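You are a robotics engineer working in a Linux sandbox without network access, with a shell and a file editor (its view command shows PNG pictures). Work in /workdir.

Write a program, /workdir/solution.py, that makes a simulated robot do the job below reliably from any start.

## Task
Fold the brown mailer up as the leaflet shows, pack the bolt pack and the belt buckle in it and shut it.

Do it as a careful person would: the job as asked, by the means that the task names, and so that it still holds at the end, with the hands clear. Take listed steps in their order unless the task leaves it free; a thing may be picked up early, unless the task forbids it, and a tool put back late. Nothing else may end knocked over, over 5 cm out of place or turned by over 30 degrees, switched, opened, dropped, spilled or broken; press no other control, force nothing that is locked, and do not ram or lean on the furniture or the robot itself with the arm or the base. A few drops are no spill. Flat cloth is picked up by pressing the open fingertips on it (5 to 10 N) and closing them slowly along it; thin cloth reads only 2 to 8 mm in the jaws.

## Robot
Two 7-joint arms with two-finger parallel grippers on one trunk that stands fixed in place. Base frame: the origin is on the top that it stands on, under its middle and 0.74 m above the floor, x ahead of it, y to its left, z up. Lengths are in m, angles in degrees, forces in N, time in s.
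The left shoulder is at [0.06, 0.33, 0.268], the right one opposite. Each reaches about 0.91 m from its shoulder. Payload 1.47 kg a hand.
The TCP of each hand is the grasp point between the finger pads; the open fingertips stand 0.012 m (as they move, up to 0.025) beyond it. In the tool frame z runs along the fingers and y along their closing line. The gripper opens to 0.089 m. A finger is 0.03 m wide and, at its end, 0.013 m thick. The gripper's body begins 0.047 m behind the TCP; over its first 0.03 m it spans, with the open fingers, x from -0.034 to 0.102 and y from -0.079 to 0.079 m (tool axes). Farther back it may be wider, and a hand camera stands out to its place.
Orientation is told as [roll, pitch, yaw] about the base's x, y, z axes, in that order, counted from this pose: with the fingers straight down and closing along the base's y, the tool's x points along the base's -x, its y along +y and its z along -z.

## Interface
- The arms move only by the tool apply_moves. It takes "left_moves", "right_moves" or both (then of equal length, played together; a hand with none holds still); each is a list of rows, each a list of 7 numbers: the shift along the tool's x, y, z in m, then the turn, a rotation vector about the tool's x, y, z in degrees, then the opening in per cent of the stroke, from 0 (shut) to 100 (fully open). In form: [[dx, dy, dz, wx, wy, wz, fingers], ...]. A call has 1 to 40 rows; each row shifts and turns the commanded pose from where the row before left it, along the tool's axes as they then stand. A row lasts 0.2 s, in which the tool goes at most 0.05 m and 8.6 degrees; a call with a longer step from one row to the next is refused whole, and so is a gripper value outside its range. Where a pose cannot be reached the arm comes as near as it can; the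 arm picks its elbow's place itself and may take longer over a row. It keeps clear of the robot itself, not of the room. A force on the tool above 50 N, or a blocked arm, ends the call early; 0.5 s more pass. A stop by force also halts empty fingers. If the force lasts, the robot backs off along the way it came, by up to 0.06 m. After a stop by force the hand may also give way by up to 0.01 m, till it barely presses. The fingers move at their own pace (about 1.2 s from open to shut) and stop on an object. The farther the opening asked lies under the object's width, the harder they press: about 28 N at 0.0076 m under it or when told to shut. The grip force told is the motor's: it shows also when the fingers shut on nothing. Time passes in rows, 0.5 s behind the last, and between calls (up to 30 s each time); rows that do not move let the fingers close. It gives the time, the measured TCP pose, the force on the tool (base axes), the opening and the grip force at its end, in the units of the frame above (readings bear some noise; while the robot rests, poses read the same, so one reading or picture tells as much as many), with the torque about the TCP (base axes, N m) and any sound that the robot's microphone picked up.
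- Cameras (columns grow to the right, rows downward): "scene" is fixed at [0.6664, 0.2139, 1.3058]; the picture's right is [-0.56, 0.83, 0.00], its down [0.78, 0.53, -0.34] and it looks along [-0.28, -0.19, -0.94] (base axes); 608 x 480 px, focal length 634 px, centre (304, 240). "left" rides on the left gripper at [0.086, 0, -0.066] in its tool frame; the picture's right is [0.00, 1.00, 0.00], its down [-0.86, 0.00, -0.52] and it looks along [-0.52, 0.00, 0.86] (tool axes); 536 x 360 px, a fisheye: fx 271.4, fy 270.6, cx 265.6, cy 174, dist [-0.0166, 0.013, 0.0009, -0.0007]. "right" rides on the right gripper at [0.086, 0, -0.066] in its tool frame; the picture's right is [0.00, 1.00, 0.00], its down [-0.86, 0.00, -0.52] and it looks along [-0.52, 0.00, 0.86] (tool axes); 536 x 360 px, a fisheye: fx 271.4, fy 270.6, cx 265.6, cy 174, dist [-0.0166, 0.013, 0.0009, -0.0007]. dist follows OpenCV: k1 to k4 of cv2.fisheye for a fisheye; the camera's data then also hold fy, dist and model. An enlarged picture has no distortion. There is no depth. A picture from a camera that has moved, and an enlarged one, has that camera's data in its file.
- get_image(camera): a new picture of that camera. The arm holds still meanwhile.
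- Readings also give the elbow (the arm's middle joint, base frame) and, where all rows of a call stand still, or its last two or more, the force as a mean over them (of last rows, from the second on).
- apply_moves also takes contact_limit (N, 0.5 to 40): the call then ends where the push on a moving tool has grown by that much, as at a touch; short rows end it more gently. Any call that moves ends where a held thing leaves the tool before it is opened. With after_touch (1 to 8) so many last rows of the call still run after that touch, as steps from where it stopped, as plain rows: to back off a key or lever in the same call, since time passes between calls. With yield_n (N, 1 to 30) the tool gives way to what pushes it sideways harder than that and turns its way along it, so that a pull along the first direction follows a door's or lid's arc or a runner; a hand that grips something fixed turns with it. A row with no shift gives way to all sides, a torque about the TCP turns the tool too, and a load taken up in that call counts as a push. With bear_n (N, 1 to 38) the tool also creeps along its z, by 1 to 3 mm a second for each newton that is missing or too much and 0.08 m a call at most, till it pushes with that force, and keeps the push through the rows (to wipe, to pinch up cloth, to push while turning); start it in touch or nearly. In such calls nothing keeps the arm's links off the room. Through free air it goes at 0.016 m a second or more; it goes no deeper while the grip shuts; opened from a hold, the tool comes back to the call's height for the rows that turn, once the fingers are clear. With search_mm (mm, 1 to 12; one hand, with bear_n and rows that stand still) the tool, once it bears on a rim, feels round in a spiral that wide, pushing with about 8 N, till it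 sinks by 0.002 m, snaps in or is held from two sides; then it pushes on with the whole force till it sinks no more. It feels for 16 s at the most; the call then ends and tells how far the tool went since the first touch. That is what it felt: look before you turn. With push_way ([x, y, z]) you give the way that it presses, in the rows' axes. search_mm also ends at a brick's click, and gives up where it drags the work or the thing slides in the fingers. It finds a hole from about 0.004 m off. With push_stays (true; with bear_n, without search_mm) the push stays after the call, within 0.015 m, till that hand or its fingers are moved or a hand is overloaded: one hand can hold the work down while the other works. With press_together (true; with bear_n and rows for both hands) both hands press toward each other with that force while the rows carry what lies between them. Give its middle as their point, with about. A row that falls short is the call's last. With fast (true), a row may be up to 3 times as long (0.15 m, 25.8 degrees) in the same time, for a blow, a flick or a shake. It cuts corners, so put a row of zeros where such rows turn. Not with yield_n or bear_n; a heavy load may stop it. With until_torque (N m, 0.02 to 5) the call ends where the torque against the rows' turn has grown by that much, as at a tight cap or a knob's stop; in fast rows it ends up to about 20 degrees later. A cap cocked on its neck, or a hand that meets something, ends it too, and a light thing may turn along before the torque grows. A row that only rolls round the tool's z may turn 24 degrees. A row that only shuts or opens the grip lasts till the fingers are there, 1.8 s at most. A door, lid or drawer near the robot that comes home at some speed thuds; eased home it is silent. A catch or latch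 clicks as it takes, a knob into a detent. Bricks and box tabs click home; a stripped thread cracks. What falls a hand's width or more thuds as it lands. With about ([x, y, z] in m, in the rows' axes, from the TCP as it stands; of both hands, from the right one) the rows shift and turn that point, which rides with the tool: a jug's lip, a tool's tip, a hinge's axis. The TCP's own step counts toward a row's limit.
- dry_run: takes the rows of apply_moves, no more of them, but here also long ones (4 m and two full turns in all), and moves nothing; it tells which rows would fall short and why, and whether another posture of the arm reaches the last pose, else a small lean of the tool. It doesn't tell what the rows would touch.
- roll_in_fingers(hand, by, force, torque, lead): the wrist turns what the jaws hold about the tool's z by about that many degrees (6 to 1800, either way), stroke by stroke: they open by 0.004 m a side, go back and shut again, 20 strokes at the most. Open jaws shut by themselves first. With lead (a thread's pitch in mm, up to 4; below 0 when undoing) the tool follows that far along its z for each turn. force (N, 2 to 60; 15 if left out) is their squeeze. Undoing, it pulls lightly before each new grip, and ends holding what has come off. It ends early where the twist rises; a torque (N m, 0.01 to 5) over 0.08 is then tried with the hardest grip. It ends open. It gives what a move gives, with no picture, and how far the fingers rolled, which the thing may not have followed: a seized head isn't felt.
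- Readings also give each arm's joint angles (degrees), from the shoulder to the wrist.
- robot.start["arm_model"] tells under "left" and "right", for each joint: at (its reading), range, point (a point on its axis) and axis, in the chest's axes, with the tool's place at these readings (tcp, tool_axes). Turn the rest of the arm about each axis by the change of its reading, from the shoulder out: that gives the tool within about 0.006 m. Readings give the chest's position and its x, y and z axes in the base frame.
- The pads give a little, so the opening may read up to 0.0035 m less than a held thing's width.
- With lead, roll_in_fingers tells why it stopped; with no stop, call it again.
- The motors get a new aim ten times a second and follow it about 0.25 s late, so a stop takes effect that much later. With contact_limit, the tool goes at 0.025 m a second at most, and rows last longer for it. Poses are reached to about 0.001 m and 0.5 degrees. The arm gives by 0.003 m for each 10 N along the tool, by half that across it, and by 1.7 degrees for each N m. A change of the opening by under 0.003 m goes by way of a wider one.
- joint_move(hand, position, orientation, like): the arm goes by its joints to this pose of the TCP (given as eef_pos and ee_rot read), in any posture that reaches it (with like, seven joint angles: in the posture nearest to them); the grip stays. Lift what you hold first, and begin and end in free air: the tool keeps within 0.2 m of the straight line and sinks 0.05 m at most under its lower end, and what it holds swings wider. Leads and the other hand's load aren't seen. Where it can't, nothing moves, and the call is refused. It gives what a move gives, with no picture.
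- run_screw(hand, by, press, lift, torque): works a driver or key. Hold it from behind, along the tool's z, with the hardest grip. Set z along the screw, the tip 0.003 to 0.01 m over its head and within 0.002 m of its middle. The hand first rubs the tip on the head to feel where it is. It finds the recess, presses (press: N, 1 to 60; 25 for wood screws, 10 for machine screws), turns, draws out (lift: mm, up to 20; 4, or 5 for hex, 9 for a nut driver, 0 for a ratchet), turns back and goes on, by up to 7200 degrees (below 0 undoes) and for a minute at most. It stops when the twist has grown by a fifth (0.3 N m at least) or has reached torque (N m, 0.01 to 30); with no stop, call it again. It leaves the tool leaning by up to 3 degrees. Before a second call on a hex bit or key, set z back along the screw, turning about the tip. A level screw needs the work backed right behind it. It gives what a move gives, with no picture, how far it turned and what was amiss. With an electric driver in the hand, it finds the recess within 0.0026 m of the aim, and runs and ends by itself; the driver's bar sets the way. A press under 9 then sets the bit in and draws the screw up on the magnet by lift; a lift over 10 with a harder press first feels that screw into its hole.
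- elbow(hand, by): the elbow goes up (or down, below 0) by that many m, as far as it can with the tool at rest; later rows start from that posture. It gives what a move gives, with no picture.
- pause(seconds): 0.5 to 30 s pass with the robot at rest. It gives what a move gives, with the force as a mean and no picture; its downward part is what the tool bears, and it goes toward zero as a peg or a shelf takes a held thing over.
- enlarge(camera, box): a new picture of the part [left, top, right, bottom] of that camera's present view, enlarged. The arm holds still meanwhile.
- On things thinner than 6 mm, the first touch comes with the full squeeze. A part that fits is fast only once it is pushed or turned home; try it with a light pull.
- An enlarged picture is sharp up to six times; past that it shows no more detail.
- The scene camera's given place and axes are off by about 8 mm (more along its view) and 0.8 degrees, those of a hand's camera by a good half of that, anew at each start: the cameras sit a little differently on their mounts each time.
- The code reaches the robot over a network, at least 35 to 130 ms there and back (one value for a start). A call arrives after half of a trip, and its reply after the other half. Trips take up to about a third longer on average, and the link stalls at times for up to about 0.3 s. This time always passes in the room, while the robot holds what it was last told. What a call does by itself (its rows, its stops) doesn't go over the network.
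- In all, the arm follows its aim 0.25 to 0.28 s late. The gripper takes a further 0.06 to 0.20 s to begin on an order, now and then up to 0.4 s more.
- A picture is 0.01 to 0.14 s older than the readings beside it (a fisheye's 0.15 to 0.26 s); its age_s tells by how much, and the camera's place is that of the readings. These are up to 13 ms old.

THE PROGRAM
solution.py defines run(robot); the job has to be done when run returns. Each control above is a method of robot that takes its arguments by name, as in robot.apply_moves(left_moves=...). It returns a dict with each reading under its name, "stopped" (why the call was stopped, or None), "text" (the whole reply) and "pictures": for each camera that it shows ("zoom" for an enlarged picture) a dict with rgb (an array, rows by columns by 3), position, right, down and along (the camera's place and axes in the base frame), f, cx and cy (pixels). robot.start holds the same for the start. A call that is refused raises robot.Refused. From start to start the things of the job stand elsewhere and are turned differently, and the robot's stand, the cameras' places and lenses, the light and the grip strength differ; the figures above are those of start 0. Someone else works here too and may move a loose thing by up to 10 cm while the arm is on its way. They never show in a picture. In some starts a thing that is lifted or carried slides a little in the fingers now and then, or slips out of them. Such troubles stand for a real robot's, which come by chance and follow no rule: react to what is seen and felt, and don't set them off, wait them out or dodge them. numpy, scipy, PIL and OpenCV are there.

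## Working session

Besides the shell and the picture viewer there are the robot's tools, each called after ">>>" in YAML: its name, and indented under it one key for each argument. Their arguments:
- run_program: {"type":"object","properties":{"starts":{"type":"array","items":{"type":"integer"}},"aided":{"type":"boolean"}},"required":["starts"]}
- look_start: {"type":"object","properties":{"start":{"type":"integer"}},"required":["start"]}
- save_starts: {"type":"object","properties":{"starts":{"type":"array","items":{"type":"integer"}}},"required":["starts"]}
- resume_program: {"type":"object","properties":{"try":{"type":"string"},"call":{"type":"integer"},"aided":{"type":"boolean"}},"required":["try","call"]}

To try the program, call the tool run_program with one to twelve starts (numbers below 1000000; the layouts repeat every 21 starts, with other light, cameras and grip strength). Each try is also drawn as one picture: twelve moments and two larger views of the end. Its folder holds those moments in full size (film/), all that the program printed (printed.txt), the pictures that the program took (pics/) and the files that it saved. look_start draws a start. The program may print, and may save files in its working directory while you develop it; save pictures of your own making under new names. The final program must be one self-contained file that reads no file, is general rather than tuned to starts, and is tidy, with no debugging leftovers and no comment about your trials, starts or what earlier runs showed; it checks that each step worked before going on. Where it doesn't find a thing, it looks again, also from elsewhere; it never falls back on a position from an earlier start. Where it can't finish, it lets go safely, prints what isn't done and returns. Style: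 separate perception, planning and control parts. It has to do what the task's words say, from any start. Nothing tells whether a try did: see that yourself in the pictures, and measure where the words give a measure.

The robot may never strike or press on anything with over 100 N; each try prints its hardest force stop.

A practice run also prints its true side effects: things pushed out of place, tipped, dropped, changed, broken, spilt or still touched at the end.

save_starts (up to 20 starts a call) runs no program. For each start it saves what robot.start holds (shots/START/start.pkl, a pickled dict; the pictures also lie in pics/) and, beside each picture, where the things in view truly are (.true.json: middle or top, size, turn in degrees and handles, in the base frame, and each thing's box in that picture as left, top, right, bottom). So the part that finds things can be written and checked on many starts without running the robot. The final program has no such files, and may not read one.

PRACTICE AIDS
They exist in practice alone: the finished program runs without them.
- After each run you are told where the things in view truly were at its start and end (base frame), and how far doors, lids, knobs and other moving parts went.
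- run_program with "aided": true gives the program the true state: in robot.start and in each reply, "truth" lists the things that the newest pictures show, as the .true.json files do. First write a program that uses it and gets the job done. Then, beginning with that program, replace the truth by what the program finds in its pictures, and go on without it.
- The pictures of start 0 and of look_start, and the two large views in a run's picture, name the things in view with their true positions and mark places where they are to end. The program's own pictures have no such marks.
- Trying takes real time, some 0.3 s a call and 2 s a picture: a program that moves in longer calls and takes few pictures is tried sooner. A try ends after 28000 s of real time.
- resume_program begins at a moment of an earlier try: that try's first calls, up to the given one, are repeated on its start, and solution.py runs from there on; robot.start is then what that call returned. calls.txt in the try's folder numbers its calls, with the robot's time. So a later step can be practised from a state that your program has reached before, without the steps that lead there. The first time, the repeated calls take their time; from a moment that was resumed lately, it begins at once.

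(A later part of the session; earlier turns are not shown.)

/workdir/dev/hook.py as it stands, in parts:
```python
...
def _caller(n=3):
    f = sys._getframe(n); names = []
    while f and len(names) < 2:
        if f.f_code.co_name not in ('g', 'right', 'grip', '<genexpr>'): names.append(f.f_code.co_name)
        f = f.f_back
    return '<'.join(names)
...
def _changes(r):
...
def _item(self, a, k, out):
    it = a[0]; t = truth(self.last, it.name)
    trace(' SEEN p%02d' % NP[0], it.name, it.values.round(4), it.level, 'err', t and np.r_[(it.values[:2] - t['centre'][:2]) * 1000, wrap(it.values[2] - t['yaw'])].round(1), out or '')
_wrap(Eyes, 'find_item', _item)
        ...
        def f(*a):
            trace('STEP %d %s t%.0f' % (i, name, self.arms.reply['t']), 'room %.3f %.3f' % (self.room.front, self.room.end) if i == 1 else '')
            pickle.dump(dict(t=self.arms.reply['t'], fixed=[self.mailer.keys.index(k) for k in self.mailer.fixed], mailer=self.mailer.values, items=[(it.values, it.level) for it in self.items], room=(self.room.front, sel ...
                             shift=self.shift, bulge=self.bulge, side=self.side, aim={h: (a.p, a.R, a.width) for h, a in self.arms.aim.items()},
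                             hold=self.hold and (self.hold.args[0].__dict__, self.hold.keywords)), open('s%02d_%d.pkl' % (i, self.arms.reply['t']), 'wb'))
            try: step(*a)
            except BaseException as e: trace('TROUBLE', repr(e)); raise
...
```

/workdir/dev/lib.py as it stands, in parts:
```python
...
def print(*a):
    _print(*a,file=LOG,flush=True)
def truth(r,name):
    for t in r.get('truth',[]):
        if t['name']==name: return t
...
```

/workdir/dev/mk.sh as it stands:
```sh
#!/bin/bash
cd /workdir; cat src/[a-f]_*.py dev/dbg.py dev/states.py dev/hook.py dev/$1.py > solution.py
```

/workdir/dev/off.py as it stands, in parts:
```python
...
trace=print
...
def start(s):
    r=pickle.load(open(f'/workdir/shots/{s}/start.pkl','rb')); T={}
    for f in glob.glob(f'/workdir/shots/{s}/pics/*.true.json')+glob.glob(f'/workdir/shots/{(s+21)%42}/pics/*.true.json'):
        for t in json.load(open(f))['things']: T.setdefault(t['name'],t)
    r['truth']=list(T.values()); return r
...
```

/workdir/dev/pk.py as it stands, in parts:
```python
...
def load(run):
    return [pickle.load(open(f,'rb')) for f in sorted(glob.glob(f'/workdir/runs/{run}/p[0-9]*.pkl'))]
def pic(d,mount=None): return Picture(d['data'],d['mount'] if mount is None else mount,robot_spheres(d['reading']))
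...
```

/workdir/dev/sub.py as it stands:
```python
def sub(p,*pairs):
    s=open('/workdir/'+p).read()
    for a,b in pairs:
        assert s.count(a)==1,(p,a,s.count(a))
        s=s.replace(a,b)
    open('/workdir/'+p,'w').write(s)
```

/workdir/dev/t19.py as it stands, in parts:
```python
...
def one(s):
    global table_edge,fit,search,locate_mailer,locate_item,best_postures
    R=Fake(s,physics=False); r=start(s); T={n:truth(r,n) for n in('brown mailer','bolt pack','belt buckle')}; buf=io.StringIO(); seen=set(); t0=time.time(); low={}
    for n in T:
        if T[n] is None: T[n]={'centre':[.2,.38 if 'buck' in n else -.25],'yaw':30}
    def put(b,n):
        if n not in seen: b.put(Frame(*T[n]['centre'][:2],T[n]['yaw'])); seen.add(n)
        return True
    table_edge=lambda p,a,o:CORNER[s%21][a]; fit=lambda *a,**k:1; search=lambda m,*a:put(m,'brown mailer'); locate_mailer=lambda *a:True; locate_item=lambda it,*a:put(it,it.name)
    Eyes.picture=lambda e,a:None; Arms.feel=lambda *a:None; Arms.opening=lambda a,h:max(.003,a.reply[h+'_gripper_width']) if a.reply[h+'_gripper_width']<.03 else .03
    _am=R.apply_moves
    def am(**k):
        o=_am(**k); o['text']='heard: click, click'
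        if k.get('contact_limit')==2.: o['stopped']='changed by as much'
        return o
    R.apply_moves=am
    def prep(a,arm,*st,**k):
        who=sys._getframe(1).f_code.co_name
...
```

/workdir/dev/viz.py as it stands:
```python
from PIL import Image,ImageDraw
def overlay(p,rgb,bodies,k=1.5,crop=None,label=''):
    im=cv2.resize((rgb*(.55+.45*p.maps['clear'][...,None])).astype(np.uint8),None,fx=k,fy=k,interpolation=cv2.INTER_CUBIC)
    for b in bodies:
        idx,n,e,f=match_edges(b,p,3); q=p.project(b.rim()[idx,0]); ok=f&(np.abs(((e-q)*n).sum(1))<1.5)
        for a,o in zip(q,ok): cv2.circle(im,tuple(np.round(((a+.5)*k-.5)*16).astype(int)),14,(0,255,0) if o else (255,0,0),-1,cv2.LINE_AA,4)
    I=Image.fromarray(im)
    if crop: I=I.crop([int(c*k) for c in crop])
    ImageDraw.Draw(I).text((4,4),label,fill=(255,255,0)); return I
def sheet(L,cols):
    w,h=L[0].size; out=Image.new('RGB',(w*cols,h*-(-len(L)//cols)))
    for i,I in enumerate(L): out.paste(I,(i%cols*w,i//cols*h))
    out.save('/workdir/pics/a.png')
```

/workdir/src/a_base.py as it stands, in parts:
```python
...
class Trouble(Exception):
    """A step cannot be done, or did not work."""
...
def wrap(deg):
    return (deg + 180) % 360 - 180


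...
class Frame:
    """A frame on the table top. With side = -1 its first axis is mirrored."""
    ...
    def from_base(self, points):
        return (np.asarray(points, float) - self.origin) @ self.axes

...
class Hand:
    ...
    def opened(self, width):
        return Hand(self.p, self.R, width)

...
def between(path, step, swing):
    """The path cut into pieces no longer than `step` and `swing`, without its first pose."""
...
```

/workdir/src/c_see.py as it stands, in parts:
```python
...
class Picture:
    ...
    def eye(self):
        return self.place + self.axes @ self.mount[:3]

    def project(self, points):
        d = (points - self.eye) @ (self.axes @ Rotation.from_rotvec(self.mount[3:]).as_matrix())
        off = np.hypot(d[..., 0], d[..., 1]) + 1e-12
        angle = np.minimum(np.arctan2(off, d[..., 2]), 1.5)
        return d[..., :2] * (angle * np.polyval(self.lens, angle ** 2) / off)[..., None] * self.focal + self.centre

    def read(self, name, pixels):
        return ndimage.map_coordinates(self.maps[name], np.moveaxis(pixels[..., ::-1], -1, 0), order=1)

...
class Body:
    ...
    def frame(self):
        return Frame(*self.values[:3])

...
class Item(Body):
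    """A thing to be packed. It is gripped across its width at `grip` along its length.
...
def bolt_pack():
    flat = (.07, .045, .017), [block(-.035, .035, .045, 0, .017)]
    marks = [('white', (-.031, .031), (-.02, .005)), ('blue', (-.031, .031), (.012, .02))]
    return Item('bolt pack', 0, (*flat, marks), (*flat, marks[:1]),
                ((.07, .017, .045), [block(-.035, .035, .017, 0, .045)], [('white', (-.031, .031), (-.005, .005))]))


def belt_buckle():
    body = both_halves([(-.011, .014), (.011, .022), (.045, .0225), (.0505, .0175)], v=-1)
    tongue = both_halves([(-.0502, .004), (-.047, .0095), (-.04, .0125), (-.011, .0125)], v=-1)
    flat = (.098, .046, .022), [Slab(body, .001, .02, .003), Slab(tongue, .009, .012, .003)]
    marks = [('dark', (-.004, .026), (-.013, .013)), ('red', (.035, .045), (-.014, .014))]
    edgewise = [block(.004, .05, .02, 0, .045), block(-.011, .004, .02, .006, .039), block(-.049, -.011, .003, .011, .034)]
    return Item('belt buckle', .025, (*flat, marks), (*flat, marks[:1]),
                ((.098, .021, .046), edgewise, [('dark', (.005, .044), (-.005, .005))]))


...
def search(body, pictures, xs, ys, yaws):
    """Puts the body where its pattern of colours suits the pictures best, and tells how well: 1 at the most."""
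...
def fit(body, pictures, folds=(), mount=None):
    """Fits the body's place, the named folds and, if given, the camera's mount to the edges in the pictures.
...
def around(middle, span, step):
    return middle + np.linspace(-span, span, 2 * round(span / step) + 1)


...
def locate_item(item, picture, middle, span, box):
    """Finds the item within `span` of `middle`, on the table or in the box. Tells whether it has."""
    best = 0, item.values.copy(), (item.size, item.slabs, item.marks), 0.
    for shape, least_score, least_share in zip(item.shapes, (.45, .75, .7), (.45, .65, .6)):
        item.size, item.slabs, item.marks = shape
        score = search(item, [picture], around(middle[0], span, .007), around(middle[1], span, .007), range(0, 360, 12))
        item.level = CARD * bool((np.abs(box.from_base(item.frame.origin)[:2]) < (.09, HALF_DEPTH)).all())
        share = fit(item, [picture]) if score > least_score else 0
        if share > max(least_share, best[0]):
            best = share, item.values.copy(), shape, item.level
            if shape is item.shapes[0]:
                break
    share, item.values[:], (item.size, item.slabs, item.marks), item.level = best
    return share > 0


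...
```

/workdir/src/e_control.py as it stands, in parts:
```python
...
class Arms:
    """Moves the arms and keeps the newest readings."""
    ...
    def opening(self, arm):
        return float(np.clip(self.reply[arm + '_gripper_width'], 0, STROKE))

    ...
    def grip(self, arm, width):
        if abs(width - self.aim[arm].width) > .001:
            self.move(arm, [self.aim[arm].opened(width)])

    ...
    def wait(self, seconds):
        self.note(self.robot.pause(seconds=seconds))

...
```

View /workdir/pics/a.png

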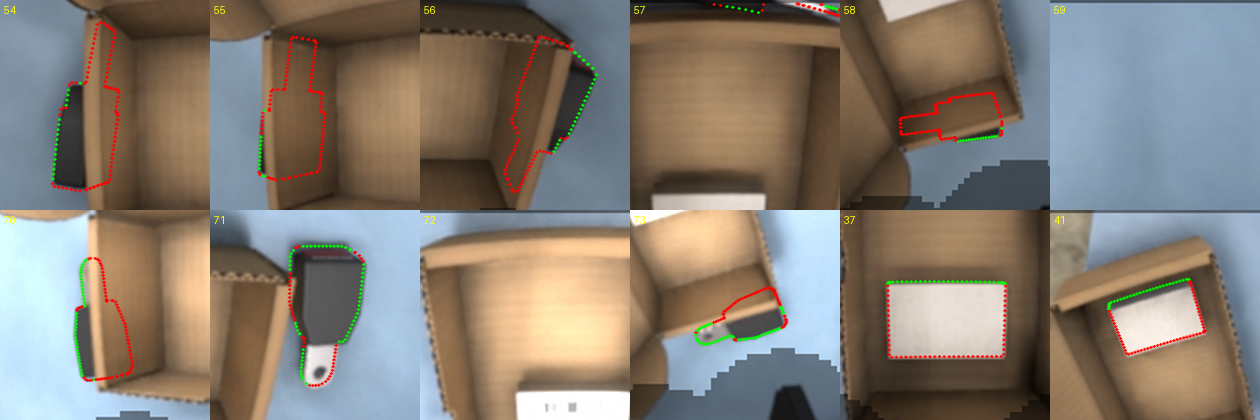

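```bash
cd /workdir; export OMP_NUM_THREADS=1 OPENBLAS_NUM_THREADS=1; cat > /tmp/ed2.py <<'E'
exec(open('/workdir/dev/sub.py').read())
sub('src/c_see.py',
('''    return Item('belt buckle', .025, (*flat, marks), (*flat, marks[:1]),
''','''    return Item('belt buckle', .025, (*flat, marks), (*flat, [marks[0], ('thing', (-.034, -.016), (-.005, .005))]),
'''),
('''    for shape, least_score, least_share in zip(item.shapes, (.45, .75, .7), (.45, .65, .6)):
''','''    for shape, least in zip(item.shapes, (.45, .75, .75)):
'''),
('''        share = fit(item, [picture]) if score > least_score else 0
        if share > max(least_share, best[0]):
            best = share, item.values.copy(), shape, item.level
            if shape is item.shapes[0]:
                break
    share, item.values[:], (item.size, item.slabs, item.marks), item.level = best
    return share > 0
''','''        share = fit(item, [picture]) if score > least else 0
        if share > .45 and shape is item.shapes[0]:
            return True
        if share > .45 and score + share > max(1.4, best[0]):
            best = score + share, item.values.copy(), shape, item.level
    merit, item.values[:], (item.size, item.slabs, item.marks), item.level = best
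    return merit > 0
'''))
E
python3 /tmp/ed2.py; cat > dev/t99.py <<'E'
exec(open('/workdir/dev/pk.py').read())
from multiprocessing import Pool
def one(f):
    d=pickle.load(open(f,'rb')); out=[]
    if not any(w in('find_item','pack','_dropping') for w in d['who']): return out
    try: p=pic(d)
    except NoWay: return out
    box=Frame(*d['mailer'][:3]); ax=p.axes@[0,-.3,1]; mid=p.eye-ax*p.eye[2]/ax[2]
    for it in(bolt_pack(),belt_buckle()):
        t=truth(d,it.name); ok=locate_item(it,p,mid,.16,box); k=[i for i,s in enumerate(it.shapes) if s[2] is it.marks][0]
        if ok:
            e=1000*np.linalg.norm(it.values[:2]-t['centre'][:2]) if t else 999
            out.append((f[14:],it.name,k,t and t['tilt'],round(e),it.values.round(2)))
    return out
F=sorted(glob.glob('/workdir/runs/064_*/p[0-9]*.pkl')+glob.glob('/workdir/runs/062_start[67]?/p[0-9]*.pkl'))
R=sum(Pool(2).map(one,F),[]); print(len(R))
for r in R:
    if r[2] or r[4]>8: print(*r)
E
time python3 dev/t99.py
```

```text
265
062_start66/p10.pkl bolt pack 2 0 21 [ 0.24 -0.42 45.61]
064_start103/p37.pkl bolt pack 1 180 2 [ 0.3  -0.1  29.44]
064_start103/p38.pkl bolt pack 1 180 1 [  0.3   -0.1  209.55]
064_start103/p39.pkl bolt pack 1 180 3 [ 0.3  -0.1  28.98]
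064_start103/p40.pkl bolt pack 1 180 3 [  0.3   -0.1  209.23]
064_start103/p44.pkl bolt pack 1 180 1 [  0.3   -0.1  208.55]
064_start103/p47.pkl bolt pack 1 180 1 [ 0.3  -0.1  29.26]
064_start103/p48.pkl bolt pack 1 180 2 [  0.3   -0.1  209.51]
064_start103/p49.pkl bolt pack 1 180 2 [ 0.3  -0.1  31.91]
064_start103/p50.pkl bolt pack 1 180 3 [  0.31  -0.1  209.65]
064_start103/p54.pkl bolt pack 1 180 0 [ 0.3  -0.1  28.52]
064_start103/p55.pkl bolt pack 1 180 2 [ 0.3  -0.1  29.77]
064_start103/p56.pkl bolt pack 1 180 2 [  0.31  -0.1  211.7 ]
064_start103/p57.pkl bolt pack 1 180 3 [  0.31  -0.1  209.49]
064_start103/p61.pkl bolt pack 1 180 1 [  0.3   -0.1  208.53]
064_start103/p62.pkl bolt pack 1 180 3 [  0.31  -0.1  209.33]
064_start103/p67.pkl belt buckle 2 90 2 [  0.25   0.03 199.54]
064_start103/p68.pkl belt buckle 2 90 1 [  0.25   0.03 195.67]
064_start103/p69.pkl bolt pack 1 180 3 [ 0.31 -0.1  29.24]
064_start103/p69.pkl belt buckle 2 90 41 [ 0.21  0.02 16.93]
064_start103/p70.pkl bolt pack 1 180 3 [  0.3   -0.1  207.84]
064_start103/p71.pkl bolt pack 1 180 3 [ 0.3  -0.1  28.91]
064_start103/p78.pkl bolt pack 1 180 1 [  0.3   -0.1  208.72]
064_start103/p79.pkl bolt pack 1 180 3 [  0.31  -0.1  209.5 ]
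064_start103/p85.pkl belt buckle 2 90 1 [  0.25   0.03 195.67]
064_start103/p86.pkl bolt pack 1 180 3 [  0.31  -0.1  209.51]
064_start103/p87.pkl bolt pack 1 180 3 [  0.3   -0.1  208.06]
064_start103/p88.pkl bolt pack 1 180 3 [ 0.3  -0.1  28.86]
064_start104/p69.pkl belt buckle 1 180 1 [  0.2    0.05 221.47]
064_start104/p71.pkl belt buckle 1 180 2 [  0.2    0.05 219.65]
064_start104/p74.pkl belt buckle 1 180 3 [  0.21   0.05 218.84]
064_start104/p75.pkl belt buckle 1 180 2 [  0.2    0.05 219.47]
064_start104/p77.pkl belt buckle 1 180 1 [  0.2    0.05 220.42]
064_start104/p78.pkl belt buckle 1 180 2 [  0.2    0.05 218.79]
064_start104/p80.pkl belt buckle 1 180 1 [  0.2    0.05 220.45]
064_start104/p81.pkl belt buckle 1 180 2 [  0.2    0.05 218.71]
real	3m56.734s
user	7m14.502s
sys	0m2.639s
```

```bash
cd /workdir; export OMP_NUM_THREADS=1 OPENBLAS_NUM_THREADS=1; cat > dev/t100.py <<'E'
exec(open('/workdir/dev/pk.py').read())
L=[]
for run,n,name in(('062_start66',10,'bolt pack'),('064_start103',69,'belt buckle'),('064_start103',67,'belt buckle'),('064_start103',68,'belt buckle'),('064_start103',85,'belt buckle')):
        d=pickle.load(open(f'/workdir/runs/{run}/p{n:02d}.pkl','rb'))
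        t=truth(d,name); it=belt_buckle() if 'buck' in name else bolt_pack(); box=Frame(*d['mailer'][:3]); p=pic(d); out=[]
        ax=p.axes@[0,-.3,1]; mid=p.eye-ax*p.eye[2]/ax[2]
        for k,sh in enumerate(it.shapes):
            it.size,it.slabs,it.marks=sh
            sc=search(it,[p],around(mid[0],.16,.007),around(mid[1],.16,.007),range(0,360,12)); f=fit(it,[p])
            out.append('%.2f/%.2f/%.0f'%(sc,f,1000*np.linalg.norm(it.values[:2]-t['centre'][:2])))
        c=p.project(it.frame.origin); c=np.clip(c,70,(466,290))
        L.append(overlay(p,d['data']['rgb'],[it],k=1.5,crop=(c[0]-70,c[1]-70,c[0]+70,c[1]+70),label=str(n)).resize((210,210)))
        print(run,n,out,mid.round(2),d['who'][1:4])
sheet(L,5)
E
python3 dev/t100.py
```

```text
062_start66 10 ['0.69/0.00/5', '0.90/0.00/5', '0.91/0.49/21'] [ 0.18 -0.27  0.  ] ['find_item', 'g', 'survey']
064_start103 69 ['0.25/0.43/34', '0.87/0.44/34', '0.93/0.59/41'] [ 0.2  -0.03  0.  ] ['find_item', 'g', 'pack']
064_start103 67 ['0.26/0.37/37', '0.86/0.39/35', '0.97/0.51/2'] [0.21 0.1  0.  ] ['find_item', 'g', 'pack']
064_start103 68 ['0.26/0.32/8', '0.91/0.24/40', '0.89/0.69/1'] [0.21 0.09 0.  ] ['find_item', 'g', 'pack']
064_start103 85 ['0.27/0.32/8', '0.90/0.25/39', '0.88/0.68/1'] [0.21 0.09 0.  ] ['find_item', 'g', 'pack']
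```

View /workdir/pics/a.png

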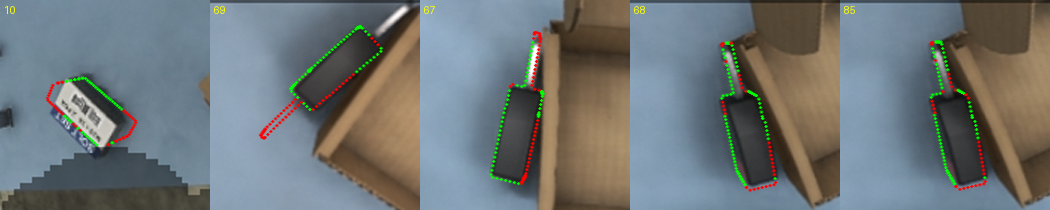

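```bash
cd /workdir; export OMP_NUM_THREADS=1 OPENBLAS_NUM_THREADS=1; cat > /tmp/ed3.py <<'E'
exec(open('/workdir/dev/sub.py').read())
sub('src/c_see.py',
('''        share = fit(item, [picture]) if score > least else 0
        if share > .45 and shape is item.shapes[0]:
            return True
        if share > .45 and score + share > max(1.4, best[0]):
            best = score + share, item.values.copy(), shape, item.level
''','''        if score > least:
            share, face_up = fit(item, [picture]), shape is item.shapes[0]
            if share > .45 and (face_up or score + share > max(1.4, best[0])):
                best = score + share, item.values.copy(), shape, item.level
            if face_up:
                break
'''))
sub('dev/hook.py',
("""it.values.round(4), it.level, 'err'""","""it.values.round(4), it.level, [i for i, s in enumerate(it.shapes) if s[2] is it.marks], 'err'"""),
(""".round(1), out or '')""",""".round(1), out)"""))
E
python3 /tmp/ed3.py; python3 dev/res.py 064_start96:15:2 064_start99:14:1 064_start102:14:2 064_start103:15:1 064_start104:15:1 064_start101:14:1 064_start97:16 064_start100:16; grep -n "^STEP 1[45]\|EMULATED\|VIEWS" runs/064_start{96,101,102,103}/log.txt | cut -c10-90
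```

```text
064_start96 step 15 t 981.7 call 460
064_start99 step 14 t 760.5 call 351
064_start102 step 14 t 827.7 call 384
064_start103 step 15 t 844.1 call 407
064_start104 step 15 t 1072.0 call 518
064_start101 step 14 t 774.7 call 357
064_start97 step 16 t 791.0 call 371
064_start100 step 16 t 908.3 call 422
start96/log.txt:348:STEP 14 packing the bolt pack t755 
start96/log.txt:367:STEP 14 packing the bolt pack t800 
start96/log.txt:394:STEP 15 packing the belt buckle t864 
start96/log.txt:416:STEP 15 packing the belt buckle t902 
start96/log.txt:429:EMULATED DROP at [-0.111 -0.027  0.113] aimed u 0.093
start96/log.txt:441:   VIEWS up to p53
start96/log.txt:450:STEP 15 packing the belt buckle t982 
start96/log.txt:475:STEP 15 packing the belt buckle t1032 
start101/log.txt:316:STEP 14 packing the bolt pack t703 
start101/log.txt:327:EMULATED DROP at [ 0.101 -0.002  0.112] aimed u 0.092
start101/log.txt:340:   VIEWS up to p40
start101/log.txt:349:STEP 14 packing the bolt pack t775 
start101/log.txt:360:EMULATED DROP at [ 0.137 -0.003  0.111] aimed u 0.120
start101/log.txt:372:   VIEWS up to p47
start101/log.txt:381:STEP 14 packing the bolt pack t845 
start101/log.txt:403:STEP 14 packing the bolt pack t896 
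start102/log.txt:296:STEP 14 packing the bolt pack t661 
start102/log.txt:337:STEP 14 packing the bolt pack t753 
start102/log.txt:349:EMULATED DROP at [ 0.119 -0.028  0.111] aimed u 0.119
start102/log.txt:361:   VIEWS up to p44
start102/log.txt:370:STEP 14 packing the bolt pack t828 
start102/log.txt:392:STEP 14 packing the bolt pack t872 
start103/log.txt:316:STEP 14 packing the bolt pack t690 
start103/log.txt:327:EMULATED DROP at [ 0.069 -0.002  0.114] aimed u 0.050
start103/log.txt:339:   VIEWS up to p40
start103/log.txt:348:STEP 14 packing the bolt pack t760 
start103/log.txt:354:STEP 15 packing the belt buckle t772 
start103/log.txt:366:EMULATED DROP at [-0.071 -0.026  0.115] aimed u 0.058
start103/log.txt:379:   VIEWS up to p50
start103/log.txt:388:STEP 15 packing the belt buckle t844 
start103/log.txt:400:EMULATED DROP at [-0.091 -0.027  0.114] aimed u 0.090
start103/log.txt:412:   VIEWS up to p57
start103/log.txt:421:STEP 15 packing the belt buckle t916 
start103/log.txt:454:STEP 15 packing the belt buckle t995 
```

```bash
cd /workdir; cat > dev/e1.py <<'E'

# emulated slips near the mailer's wall (development only)
RNG = []; DROPS = [0]
_carry_move = Arms.move
def _dropping(self, arm, path, step=.012, swing=5, carrying=False, **k):
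    job = JOB[0]
    if not RNG:
        RNG.append(np.random.default_rng(int(abs(self.robot.start['left_eef_pos'][0]) * 1e5 + abs(self.robot.start['right_eef_pos'][1]) * 1e4)))
        DROPS[0] = 2; trace('DROPS', DROPS[0])
    if carrying and self.opening(arm) > .035 and DROPS[0]:
        hands = between([self.aim[arm]] + list(path), step, swing)
        at = np.array([job.box.from_base(h.p) for h in hands])
        if abs(at[-1, 0]) < .06 and abs(at[-1, 1]) < .06 and abs(at[0, 0]) > .1 and RNG[0].random() < .6:
            u = RNG[0].uniform(.04, .13); i = max(0, int(np.argmax((np.abs(at[:, 0]) < u) & (np.abs(at[:, 1]) < .1))) - 1)
            DROPS[0] -= 1; trace('EMULATED DROP at', at[i].round(3), 'aimed u %.3f' % u)
            rest = [h.opened(.058) for h in hands[i:i + 2]]
            try: _carry_move(self, arm, hands[:i] + rest, .05, 8.5)
            finally: self.wait(1); self.grip(arm, 0); trace('   AFTER', _changes(self.reply))
            for n in ('bolt pack', 'belt buckle'):
                t = truth(self.reply, n)
                if t: trace('   LIES', n, job.box.from_base(t['centre']).round(3), 'yaw %.0f tilt %s' % (wrap(t['yaw'] - job.box.yaw), t['tilt']))
            raise Trouble('emulated slip')
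    return _carry_move(self, arm, path, step, swing, carrying, **k)
Arms.move = _dropping
E
sed -i "s/not in ('g', 'right', 'grip', '<genexpr>')/not in ('g', 'right', 'grip', '<genexpr>', '_predicting', '_dropping')/; s/while f and len(names) < 2:/while f and len(names) < 2:/" dev/hook.py
export OMP_NUM_THREADS=1 OPENBLAS_NUM_THREADS=1; sed -i 's/Eyes.picture=lambda e,a:None; Arms.feel/Eyes.picture=lambda e,a:None; Arms.feel/' dev/t19.py; timeout 500 python3 dev/t19.py "[13,17]" 2>&1 | cut -c1-600; dev/mk.sh e1
```

```text
13 t=638 cpu=56 gap=0.008 drag -0.125 PICK l 0 -1 box PICK l 0 1 box The mailer is folded, packed and shut.
17 t=647 cpu=47 gap=0.008 drag -0.125 PICK l 0 1 box PICK l 0 1 box The mailer is folded, packed and shut.
```

>>> run_program:
  starts: [106,107,108,109,110,111,112,113,114,115,116,118]
  aided: true

```text
start 106: the program ran to its end; ended at 1341 s after 602 calls; force stops 0; side effects: none; picture: runs/070_start106/film.png
truly, at the start (base frame, m): brown mailer middle [0.176, -0.11, 0.002], turned 68.0 degrees; bolt pack middle [0.2, -0.4, 0.009], turned -128.0 degrees; brown mailer inside top [0.172, -0.108, 0.003], turned 68.0 degrees; belt buckle middle [0.044, 0.187, 0.011], turned 123.0 degrees; push rivet middle [0.01, -0.677, 0.017], turned -90.0 degrees; heater key middle [0.085, -0.685, 0.014], turned 78.0 degrees; brown mailer right front ear middle [0.299, -0.035, 0.002], turned to -0.0 degrees (shut 90.0, open 0.0); push rivet middle [0.01, -0.633, 0.017], turned -90.0 degrees; switch slider middle [0.155, -0.685, 0.017], turned 90.0 degrees; fan key middle [0.085, -0.627, 0.014], turned 74.0 degrees; rivet block middle [0.01, -0.655, 0.009], turned 90.0 degrees; switch slider middle [0.155, -0.627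, 0.017], turned 96.0 degrees; brown mailer front wall middle [0.258, -0.142, 0.002], turned to 0.0 degrees (shut 90.0, open 0.0); brown mailer right wall top middle [0.235, 0.039, 0.002], turned to 0.0 degrees (shut 90.0, open 0.0); brown mailer right outer wall middle [0.222, 0.006, 0.002], turned to -0.0 degrees (shut 90.0, open 0.0); memory key middle [0.23, -0.685, 0.014], turned 90.0 degrees
truly, at the end (base frame, m): brown mailer middle [0.255, 0.085, 0.002], turned -60.0 degrees; bolt pack middle [0.277, 0.065, 0.012], turned -152.0 degrees; brown mailer inside top [0.258, 0.087, 0.003], turned -60.0 degrees; belt buckle middle [0.044, 0.187, 0.011], turned 123.0 degrees; brown mailer left wall top middle [0.21, 0.163, 0.064], turned to 91.9 degrees (shut 90.0, open 0.0); brown mailer left front ear middle [0.182, 0.147, 0.032], turned to 89.5 degrees (shut 90.0, open 0.0); brown mailer front wall middle [0.205, 0.056, 0.033], turned to 88.7 degrees (shut 90.0, open 0.0); brown mailer left outer wall middle [0.209, 0.166, 0.033], turned to 89.5 degrees (shut 90.0, open 0.0); brown mailer left lid wing middle [0.282, 0.193, 0.122], turned to 94.2 degrees (shut 90.0, open 0.0); brown mailer left inner wall middle [0.212, 0.16, 0.033], turned to 87.4 degrees (shut 90.0, open 0.0); brown mailer left back ear middle [0.24, 0.18, 0.034], turned to 89.5 degrees (shut 90.0, open 0.0); brown mailer tuck flap middle [0.357, 0.144, 0.177], turned to 61.2 degrees (shut 90.0, open 0.0); brown mailer lid middle [0.338, 0.133, 0.108], turned to -32.4 degrees (shut 90.0, open 0.0); brown mailer right wall top middle [0.3, 0.007, 0.065], turned to 87.9 degrees (shut 90.0, open 0.0); brown mailer back wall middle [0.307, 0.114, 0.033], turned to 84.8 degrees (shut 90.0, open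 0.0); brown mailer right inner wall middle [0.298, 0.01, 0.034], turned to 91.4 degrees (shut 90.0, open 0.0)
truly, parts that move: brown mailer right front ear turns from 90 (shut) to 0 (open) degrees: -0 at the start, -0 to 153.5 on the way, 89.5 at the end; brown mailer front wall turns from 90 (shut) to 0 (open) degrees: 0 at the start, 0 to 129.8 on the way, 88.7 at the end; brown mailer right wall top turns from 90 (shut) to 0 (open) degrees: 0 at the start, 0 to 90.6 on the way, 87.9 at the end; brown mailer right outer wall turns from 90 (shut) to 0 (open) degrees: -0 at the start, -0 to 90.6 on the way, 89.5 at the end; brown mailer right inner wall turns from 90 (shut) to 0 (open) degrees: 0 at the start, 0 to 110.2 on the way, 91.4 at the end; brown mailer right back ear turns from 90 (shut) to 0 (open) degrees: 0 at the start, -17.9 to 147.6 on the way, 89.5 at the end; brown mailer left front ear turns from 90 (shut) to 0 (open) degrees: -0 at the start, -0 to 153.8 on the way, 89.5 at the end; brown mailer back wall turns from 90 (shut) to 0 (open) degrees: -0 at the start, -0.4 to 144.1 on the way, 84.8 at the end
Trouble in packing the bolt pack: the left arm did not get through: stopped in row 10 (left hand): the held thing left the tool; the commanded pose is now the measured one
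Trouble in packing the bolt pack: emulated slip
Trouble in packing the bolt pack: emulated slip
Trouble in packing the bolt pack: the mailer does not come to its work place
Trouble in packing the belt buckle: the belt buckle is out of reach
Trouble in packing the belt buckle: the belt buckle is out of reach
Trouble in packing the belt buckle: the belt buckle is out of reach
Trouble in packing the belt buckle: the belt buckle is out of reach
Trouble in packing the belt buckle: the belt buckle is out of reach
Not done: packing the belt buckle, folding the second wing, shutting the lid.

start 107: the program ran to its end; ended at 1141 s after 532 calls; force stops 0; side effects: none; picture: runs/070_start107/film.png
truly, at the start (base frame, m): brown mailer middle [0.24, -0.045, 0.002], turned 83.0 degrees; bolt pack middle [0.247, -0.382, 0.009], turned 75.0 degrees; brown mailer inside top [0.236, -0.045, 0.003], turned 83.0 degrees; belt buckle middle [0.2, 0.281, 0.011], turned 80.0 degrees; brown mailer left front ear middle [0.311, -0.17, 0.002], turned to -0.0 degrees (shut 90.0, open 0.0); brown mailer right front ear middle [0.34, 0.058, 0.002], turned to -0.0 degrees (shut 90.0, open 0.0); brown mailer left outer wall middle [0.224, -0.169, 0.002], turned to -0.0 degrees (shut 90.0, open 0.0); brown mailer left wall top middle [0.219, -0.204, 0.002], turned to 0.0 degrees (shut 90.0, open 0.0); brown mailer right wall top middle [0.26, 0.114, 0.002], turned to 0.0 degrees (shut 90.0, open 0.0); brown mailer right outer wall middle [0.255, 0.079, 0.002], turned to -0.0 degrees (shut 90.0, open 0.0); brown mailer right inner wall middle [0.264, 0.148, 0.002], turned to 0.0 degrees (shut 90.0, open 0.0); brown mailer front wall middle [0.327, -0.056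, 0.002], turned to 0.0 degrees (shut 90.0, open 0.0); brown mailer left inner wall middle [0.215, -0.238, 0.002], turned to 0.0 degrees (shut 90.0, open 0.0); brown mailer left back ear middle [0.139, -0.148, 0.002], turned to 0.0 degrees (shut 90.0, open 0.0); brown mailer right back ear middle [0.168, 0.08, 0.002], turned to 0.0 degrees (shut 90.0, open 0.0); brown mailer back wall middle [0.152, -0.034, 0.002], turned to -0.0 degrees (shut 90.0, open 0.0)
truly, at the end (base frame, m): brown mailer middle [0.277, -0.07, 0.002], turned -61.0 degrees; bolt pack middle [0.297, -0.089, 0.012], turned -152.0 degrees; brown mailer inside top [0.28, -0.068, 0.003], turned -61.0 degrees; belt buckle middle [0.266, -0.043, 0.014], turned -150.0 degrees; brown mailer right wall top middle [0.32, -0.149, 0.065], turned to 84.9 degrees (shut 90.0, open 0.0); brown mailer right outer wall middle [0.322, -0.152, 0.033], turned to 89.5 degrees (shut 90.0, open 0.0); brown mailer right lid wing middle [0.319, -0.137, 0.042], turned to 96.4 degrees (shut 90.0, open 0.0); brown mailer right inner wall middle [0.318, -0.146, 0.034], turned to 94.4 degrees (shut 90.0, open 0.0); brown mailer lid middle [0.282, -0.067, 0.065], turned to 93.0 degrees (shut 90.0, open 0.0); brown mailer back wall middle [0.328, -0.042, 0.033], turned to 86.3 degrees (shut 90.0, open 0.0); brown mailer tuck flap middle [0.232, -0.095, 0.038], turned to 85.8 degrees (shut 90.0, open 0.0); brown mailer front wall middle [0.226, -0.098, 0.033], turned to 87.1 degrees (shut 90.0, open 0.0); memory key middle [0.28, -0.519, 0.014], turned 82.0 degrees; brown mailer left back ear middle [0.263, 0.025, 0.033], turned to 89.5 degrees (shut 90.0, open 0.0); brown mailer left wall top middle [0.234, 0.009, 0.064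], turned to 92.1 degrees (shut 90.0, open 0.0); brown mailer left lid wing middle [0.243, 0.002, 0.042], turned to 95.0 degrees (shut 90.0, open 0.0)
truly, parts that move: brown mailer left front ear turns from 90 (shut) to 0 (open) degrees: -0 at the start, -0 to 152.7 on the way, 89.5 at the end; brown mailer right front ear turns from 90 (shut) to 0 (open) degrees: -0 at the start, -0 to 152.4 on the way, 89.5 at the end; brown mailer left outer wall turns from 90 (shut) to 0 (open) degrees: -0 at the start, -0.8 to 90.5 on the way, 89.5 at the end; brown mailer left wall top turns from 90 (shut) to 0 (open) degrees: 0 at the start, 0 to 97.6 on the way, 92.1 at the end; brown mailer right wall top turns from 90 (shut) to 0 (open) degrees: 0 at the start, 0 to 88.8 on the way, 84.9 at the end; brown mailer right outer wall turns from 90 (shut) to 0 (open) degrees: -0 at the start, -0 to 90.6 on the way, 89.5 at the end; brown mailer right inner wall turns from 90 (shut) to 0 (open) degrees: 0 at the start, 0 to 110 on the way, 94.4 at the end; brown mailer front wall turns from 90 (shut) to 0 (open) degrees: 0 at the start, 0 to 129.7 on the way, 87.1 at the end
Trouble in packing the bolt pack: emulated slip
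The mailer is folded, packed and shut.

start 108: the program ran to its end; ended at 1154 s after 584 calls; force stops 0; side effects: none; picture: runs/070_start108/film.png
truly, at the start (base frame, m): brown mailer middle [0.167, -0.101, 0.002], turned 119.0 degrees; bolt pack middle [0.244, -0.44, 0.009], turned -138.0 degrees; brown mailer inside top [0.163, -0.103, 0.003], turned 119.0 degrees; belt buckle middle [0.114, 0.23, 0.011], turned 22.0 degrees; push rivet middle [0.01, -0.677, 0.017], turned -90.0 degrees; heater key middle [0.085, -0.685, 0.014], turned 78.0 degrees; push rivet middle [0.01, -0.633, 0.017], turned -90.0 degrees; switch slider middle [0.155, -0.685, 0.017], turned 90.0 degrees; fan key middle [0.085, -0.627, 0.014], turned 74.0 degrees; rivet block middle [0.01, -0.655, 0.009], turned 90.0 degrees; switch slider middle [0.155, -0.627, 0.017], turned 96.0 degrees; memory key middle [0.23, -0.685, 0.014], turned 90.0 degrees; relay middle [0.085, -0.57, 0.008], turned 90.0 degrees; circuit board middle [0.0, -0.9, 0.021], turned 90.0 degrees; switch slider middle [0.155, -0.569, 0.017], turned 102.0 degrees; memory key middle [0.23, -0.627, 0.014], turned 86.0 degrees
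truly, at the end (base frame, m): brown mailer middle [0.248, 0.084, 0.002], turned -63.0 degrees; bolt pack middle [0.283, -0.13, 0.009], turned -157.0 degrees; brown mailer inside top [0.252, 0.086, 0.003], turned -63.0 degrees; belt buckle middle [0.114, 0.23, 0.011], turned 22.0 degrees; brown mailer right wall top middle [0.29, 0.004, 0.064], turned to 91.3 degrees (shut 90.0, open 0.0); brown mailer right outer wall middle [0.291, 0.001, 0.033], turned to 89.5 degrees (shut 90.0, open 0.0); brown mailer right inner wall middle [0.288, 0.008, 0.033], turned to 88.1 degrees (shut 90.0, open 0.0); brown mailer right back ear middle [0.32, 0.02, 0.034], turned to 89.5 degrees (shut 90.0, open 0.0); brown mailer right lid wing middle [0.381, 0.034, 0.109], turned to 0.0 degrees (shut 90.0, open 0.0); brown mailer front wall middle [0.198, 0.058, 0.033], turned to 89.1 degrees (shut 90.0, open 0.0); brown mailer back wall middle [0.301, 0.112, 0.033], turned to 85.0 degrees (shut 90.0, open 0.0); brown mailer lid middle [0.332, 0.128, 0.109], turned to -30.8 degrees (shut 90.0, open 0.0); brown mailer tuck flap middle [0.35, 0.137, 0.179], turned to 60.8 degrees (shut 90.0, open 0.0); brown mailer left wall top middle [0.207, 0.165, 0.064], turned to 92.9 degrees (shut 90.0, open 0.0); brown mailer left front ear middle [0.179, 0.15, 0.032], turned to 89.5 degrees (shut 90.0, open 0.0); brown mailer left inner wall middle [0.209, 0.161, 0.033], turned to 86.4 degrees (shut 90.0, open 0.0)
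truly, parts that move: brown mailer left inner wall turns from 90 (shut) to 0 (open) degrees: 0 at the start, 0 to 109.8 on the way, 86.4 at the end; brown mailer left wall top turns from 90 (shut) to 0 (open) degrees: 0 at the start, 0 to 98.5 on the way, 92.9 at the end; brown mailer left front ear turns from 90 (shut) to 0 (open) degrees: -0 at the start, -0 to 153.8 on the way, 89.5 at the end; brown mailer left outer wall turns from 90 (shut) to 0 (open) degrees: -0 at the start, -0.2 to 90.5 on the way, 89.6 at the end; brown mailer front wall turns from 90 (shut) to 0 (open) degrees: 0 at the start, 0 to 130.7 on the way, 89.1 at the end; brown mailer left back ear turns from 90 (shut) to 0 (open) degrees: 0 at the start, -14 to 147.4 on the way, 89.5 at the end; brown mailer right front ear turns from 90 (shut) to 0 (open) degrees: -0 at the start, -0 to 151.2 on the way, 89.5 at the end; brown mailer right outer wall turns from 90 (shut) to 0 (open) degrees: -0 at the start, -0 to 90.5 on the way, 89.5 at the end
Trouble in packing the bolt pack: the right hand has not got the bolt pack
Trouble in packing the bolt pack: emulated slip
Trouble in packing the bolt pack: emulated slip
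Trouble in packing the bolt pack: the mailer does not come to its work place
Trouble in packing the bolt pack: the bolt pack is no longer where it was
Not done: packing the bolt pack, packing the belt buckle, folding the second wing, shutting the lid.

start 109: the program ran to its end; ended at 1112 s after 616 calls; force stops 0; side effects: none; picture: runs/070_start109/film.png
truly, at the start (base frame, m): brown mailer middle [0.247, -0.045, 0.002], turned 122.0 degrees; bolt pack middle [0.15, -0.432, 0.009], turned 105.0 degrees; brown mailer inside top [0.243, -0.047, 0.003], turned 122.0 degrees; belt buckle middle [0.287, 0.335, 0.011], turned -45.0 degrees; switch slider middle [0.205, -0.635, 0.017], turned 90.0 degrees; heater key middle [0.135, -0.635, 0.014], turned 78.0 degrees; memory key middle [0.28, -0.635, 0.014], turned 90.0 degrees; push rivet middle [0.06, -0.627, 0.017], turned -90.0 degrees; switch slider middle [0.205, -0.577, 0.017], turned 96.0 degrees; fan key middle [0.135, -0.577, 0.014], turned 74.0 degrees; brown mailer right front ear middle [0.26, 0.099, 0.002], turned to -0.0 degrees (shut 90.0, open 0.0); brown mailer front wall middle [0.321, 0.002, 0.002], turned to 0.0 degrees (shut 90.0, open 0.0); memory key middle [0.28, -0.577, 0.014], turned 86.0 degrees; push rivet middle [0.06, -0.583, 0.017], turned -90.0 degrees; rivet block middle [0.06, -0.605, 0.009], turned 90.0 degrees; circuit board middle [0.05, -0.85, 0.021], turned 90.0 degrees
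truly, at the end (base frame, m): brown mailer middle [0.288, 0.01, 0.002], turned -61.0 degrees; bolt pack middle [0.347, -0.213, 0.009], turned -155.0 degrees; brown mailer inside top [0.292, 0.012, 0.003], turned -61.0 degrees; belt buckle middle [0.287, 0.335, 0.011], turned -45.0 degrees; brown mailer right lid wing middle [0.422, -0.037, 0.109], turned to -0.1 degrees (shut 90.0, open 0.0); brown mailer right wall top middle [0.332, -0.069, 0.064], turned to 92.6 degrees (shut 90.0, open 0.0); brown mailer left lid wing middle [0.316, 0.115, 0.123], turned to 97.2 degrees (shut 90.0, open 0.0); brown mailer right outer wall middle [0.333, -0.072, 0.033], turned to 89.6 degrees (shut 90.0, open 0.0); brown mailer right inner wall middle [0.33, -0.066, 0.033], turned to 86.8 degrees (shut 90.0, open 0.0); brown mailer tuck flap middle [0.388, 0.065, 0.178], turned to 60.6 degrees (shut 90.0, open 0.0); brown mailer left back ear middle [0.274, 0.105, 0.034], turned to 89.5 degrees (shut 90.0, open 0.0); brown mailer left wall top middle [0.245, 0.089, 0.064], turned to 92.6 degrees (shut 90.0, open 0.0); brown mailer lid middle [0.371, 0.055, 0.109], turned to -31.3 degrees (shut 90.0, open 0.0); memory key middle [0.28, -0.519, 0.014], turned 82.0 degrees; brown mailer left outer wall middle [0.243, 0.092, 0.033], turned to 89.6 degrees (shut 90.0, open 0.0); brown mailer left inner wall middle [0.246, 0.085, 0.033], turned to 86.7 degrees (shut 90.0, open 0.0)
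truly, parts that move: brown mailer right front ear turns from 90 (shut) to 0 (open) degrees: -0 at the start, -0 to 150.1 on the way, 89.5 at the end; brown mailer front wall turns from 90 (shut) to 0 (open) degrees: 0 at the start, -0.1 to 130.5 on the way, 90.2 at the end; brown mailer left inner wall turns from 90 (shut) to 0 (open) degrees: 0 at the start, 0 to 109.8 on the way, 86.7 at the end; brown mailer left wall top turns from 90 (shut) to 0 (open) degrees: 0 at the start, 0 to 98.3 on the way, 92.6 at the end; brown mailer left outer wall turns from 90 (shut) to 0 (open) degrees: -0 at the start, -1.1 to 90.4 on the way, 89.6 at the end; brown mailer left front ear turns from 90 (shut) to 0 (open) degrees: -0 at the start, -0 to 152.5 on the way, 89.5 at the end; brown mailer left back ear turns from 90 (shut) to 0 (open) degrees: 0 at the start, -13.1 to 147.1 on the way, 89.5 at the end; brown mailer left lid wing turns from 90 (shut) to 0 (open) degrees: 0 at the start, -4.6 to 163.1 on the way, 97.2 at the end
Trouble in packing the bolt pack: emulated slip
Trouble in packing the bolt pack: the bolt pack is no longer where it was
Trouble in packing the bolt pack: the bolt pack is not found
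Trouble in packing the bolt pack: the bolt pack is not found
Trouble in packing the bolt pack: the bolt pack is not found
Not done: packing the bolt pack, packing the belt buckle, folding the second wing, shutting the lid.

start 110: the program ran to its end; ended at 889 s after 434 calls; force stops 0; side effects: none; picture: runs/070_start110/film.png
truly, at the start (base frame, m): brown mailer middle [0.247, -0.052, 0.002], turned 83.0 degrees; bolt pack middle [0.245, -0.397, 0.009], turned 102.0 degrees; brown mailer inside top [0.243, -0.051, 0.003], turned 83.0 degrees; belt buckle middle [0.228, 0.222, 0.011], turned -164.0 degrees; brown mailer right front ear middle [0.347, 0.052, 0.002], turned to -0.0 degrees (shut 90.0, open 0.0); brown mailer right outer wall middle [0.262, 0.072, 0.002], turned to -0.0 degrees (shut 90.0, open 0.0); brown mailer right wall top middle [0.266, 0.107, 0.002], turned to 0.0 degrees (shut 90.0, open 0.0); brown mailer left front ear middle [0.319, -0.176, 0.002], turned to -0.0 degrees (shut 90.0, open 0.0); brown mailer front wall middle [0.334, -0.062, 0.002], turned to 0.0 degrees (shut 90.0, open 0.0); brown mailer right inner wall middle [0.27, 0.141, 0.002], turned to 0.0 degrees (shut 90.0, open 0.0); brown mailer left inner wall middle [0.224, -0.245, 0.002], turned to 0.0 degrees (shut 90.0, open 0.0); brown mailer left wall top middle [0.228, -0.211, 0.002], turned to 0.0 degrees (shut 90.0, open 0.0); brown mailer left outer wall middle [0.232, -0.176, 0.002], turned to -0.0 degrees (shut 90.0, open 0.0); brown mailer right back ear middle [0.175, 0.073, 0.002], turned to 0.0 degrees (shut 90.0, open 0.0); brown mailer back wall middle [0.16, -0.041, 0.002], turned to -0.0 degrees (shut 90.0, open 0.0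); brown mailer left back ear middle [0.147, -0.156, 0.002], turned to 0.0 degrees (shut 90.0, open 0.0)
truly, at the end (base frame, m): brown mailer middle [0.276, 0.033, 0.002], turned -64.0 degrees; bolt pack middle [0.287, -0.025, 0.012], turned -155.0 degrees; brown mailer inside top [0.28, 0.035, 0.003], turned -64.0 degrees; belt buckle middle [0.239, 0.235, 0.011], turned -156.0 degrees; brown mailer right wall top middle [0.316, -0.048, 0.065], turned to 90.8 degrees (shut 90.0, open 0.0); brown mailer right inner wall middle [0.314, -0.044, 0.033], turned to 88.5 degrees (shut 90.0, open 0.0); brown mailer right outer wall middle [0.317, -0.051, 0.033], turned to 89.5 degrees (shut 90.0, open 0.0); brown mailer front wall middle [0.225, 0.008, 0.033], turned to 89.5 degrees (shut 90.0, open 0.0); brown mailer right lid wing middle [0.407, -0.02, 0.109], turned to 0.2 degrees (shut 90.0, open 0.0); brown mailer lid middle [0.361, 0.074, 0.109], turned to -31.5 degrees (shut 90.0, open 0.0); brown mailer back wall middle [0.329, 0.059, 0.033], turned to 85.5 degrees (shut 90.0, open 0.0); brown mailer tuck flap middle [0.379, 0.084, 0.179], turned to 60.2 degrees (shut 90.0, open 0.0); brown mailer left wall top middle [0.237, 0.114, 0.064], turned to 92.4 degrees (shut 90.0, open 0.0); brown mailer left lid wing middle [0.309, 0.139, 0.123], turned to 93.9 degrees (shut 90.0, open 0.0); brown mailer left inner wall middle [0.238, 0.111, 0.033], turned to 86.9 degrees (shut 90.0, open 0.0); brown mailer left outer wall middle [0.235, 0.117, 0.033], turned to 89.5 degrees (shut 90.0, open 0.0)
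truly, parts that move: brown mailer right front ear turns from 90 (shut) to 0 (open) degrees: -0 at the start, -0 to 153.7 on the way, 89.5 at the end; brown mailer right outer wall turns from 90 (shut) to 0 (open) degrees: -0 at the start, -0 to 90.5 on the way, 89.5 at the end; brown mailer right wall top turns from 90 (shut) to 0 (open) degrees: 0 at the start, 0 to 99.2 on the way, 90.8 at the end; brown mailer left front ear turns from 90 (shut) to 0 (open) degrees: -0 at the start, -0 to 153.2 on the way, 89.5 at the end; brown mailer front wall turns from 90 (shut) to 0 (open) degrees: 0 at the start, -0.1 to 130.1 on the way, 89.5 at the end; brown mailer right inner wall turns from 90 (shut) to 0 (open) degrees: 0 at the start, 0 to 109.5 on the way, 88.5 at the end; brown mailer left inner wall turns from 90 (shut) to 0 (open) degrees: 0 at the start, 0 to 109.5 on the way, 86.9 at the end; brown mailer left wall top turns from 90 (shut) to 0 (open) degrees: 0 at the start, 0 to 97.9 on the way, 92.4 at the end
Trouble in packing the bolt pack: emulated slip
Trouble in packing the bolt pack: emulated slip
Trouble in packing the bolt pack: the left hand has met something in its way
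Trouble in packing the bolt pack: the bolt pack is no longer where it was
Trouble in packing the bolt pack: the bolt pack is no longer where it was
Not done: packing the bolt pack, packing the belt buckle, folding the second wing, shutting the lid.

start 111: the program ran to its end; ended at 1066 s after 487 calls; force stops 0; side effects: none; picture: runs/070_start111/film.png
truly, at the start (base frame, m): brown mailer middle [0.163, -0.116, 0.002], turned 119.0 degrees; bolt pack middle [0.2, -0.388, 0.009], turned 145.0 degrees; brown mailer inside top [0.16, -0.118, 0.003], turned 119.0 degrees; belt buckle middle [0.121, 0.217, 0.011], turned -165.0 degrees; push rivet middle [0.01, -0.677, 0.017], turned -90.0 degrees; heater key middle [0.085, -0.685, 0.014], turned 78.0 degrees; push rivet middle [0.01, -0.633, 0.017], turned -90.0 degrees; switch slider middle [0.155, -0.685, 0.017], turned 90.0 degrees; fan key middle [0.085, -0.627, 0.014], turned 74.0 degrees; rivet block middle [0.01, -0.655, 0.009], turned 90.0 degrees; switch slider middle [0.155, -0.627, 0.017], turned 96.0 degrees; memory key middle [0.23, -0.685, 0.014], turned 90.0 degrees; relay middle [0.085, -0.57, 0.008], turned 90.0 degrees; circuit board middle [0.0, -0.9, 0.021], turned 90.0 degrees; switch slider middle [0.155, -0.569, 0.017], turned 102.0 degrees; memory key middle [0.23, -0.627, 0.014], turned 86.0 degrees
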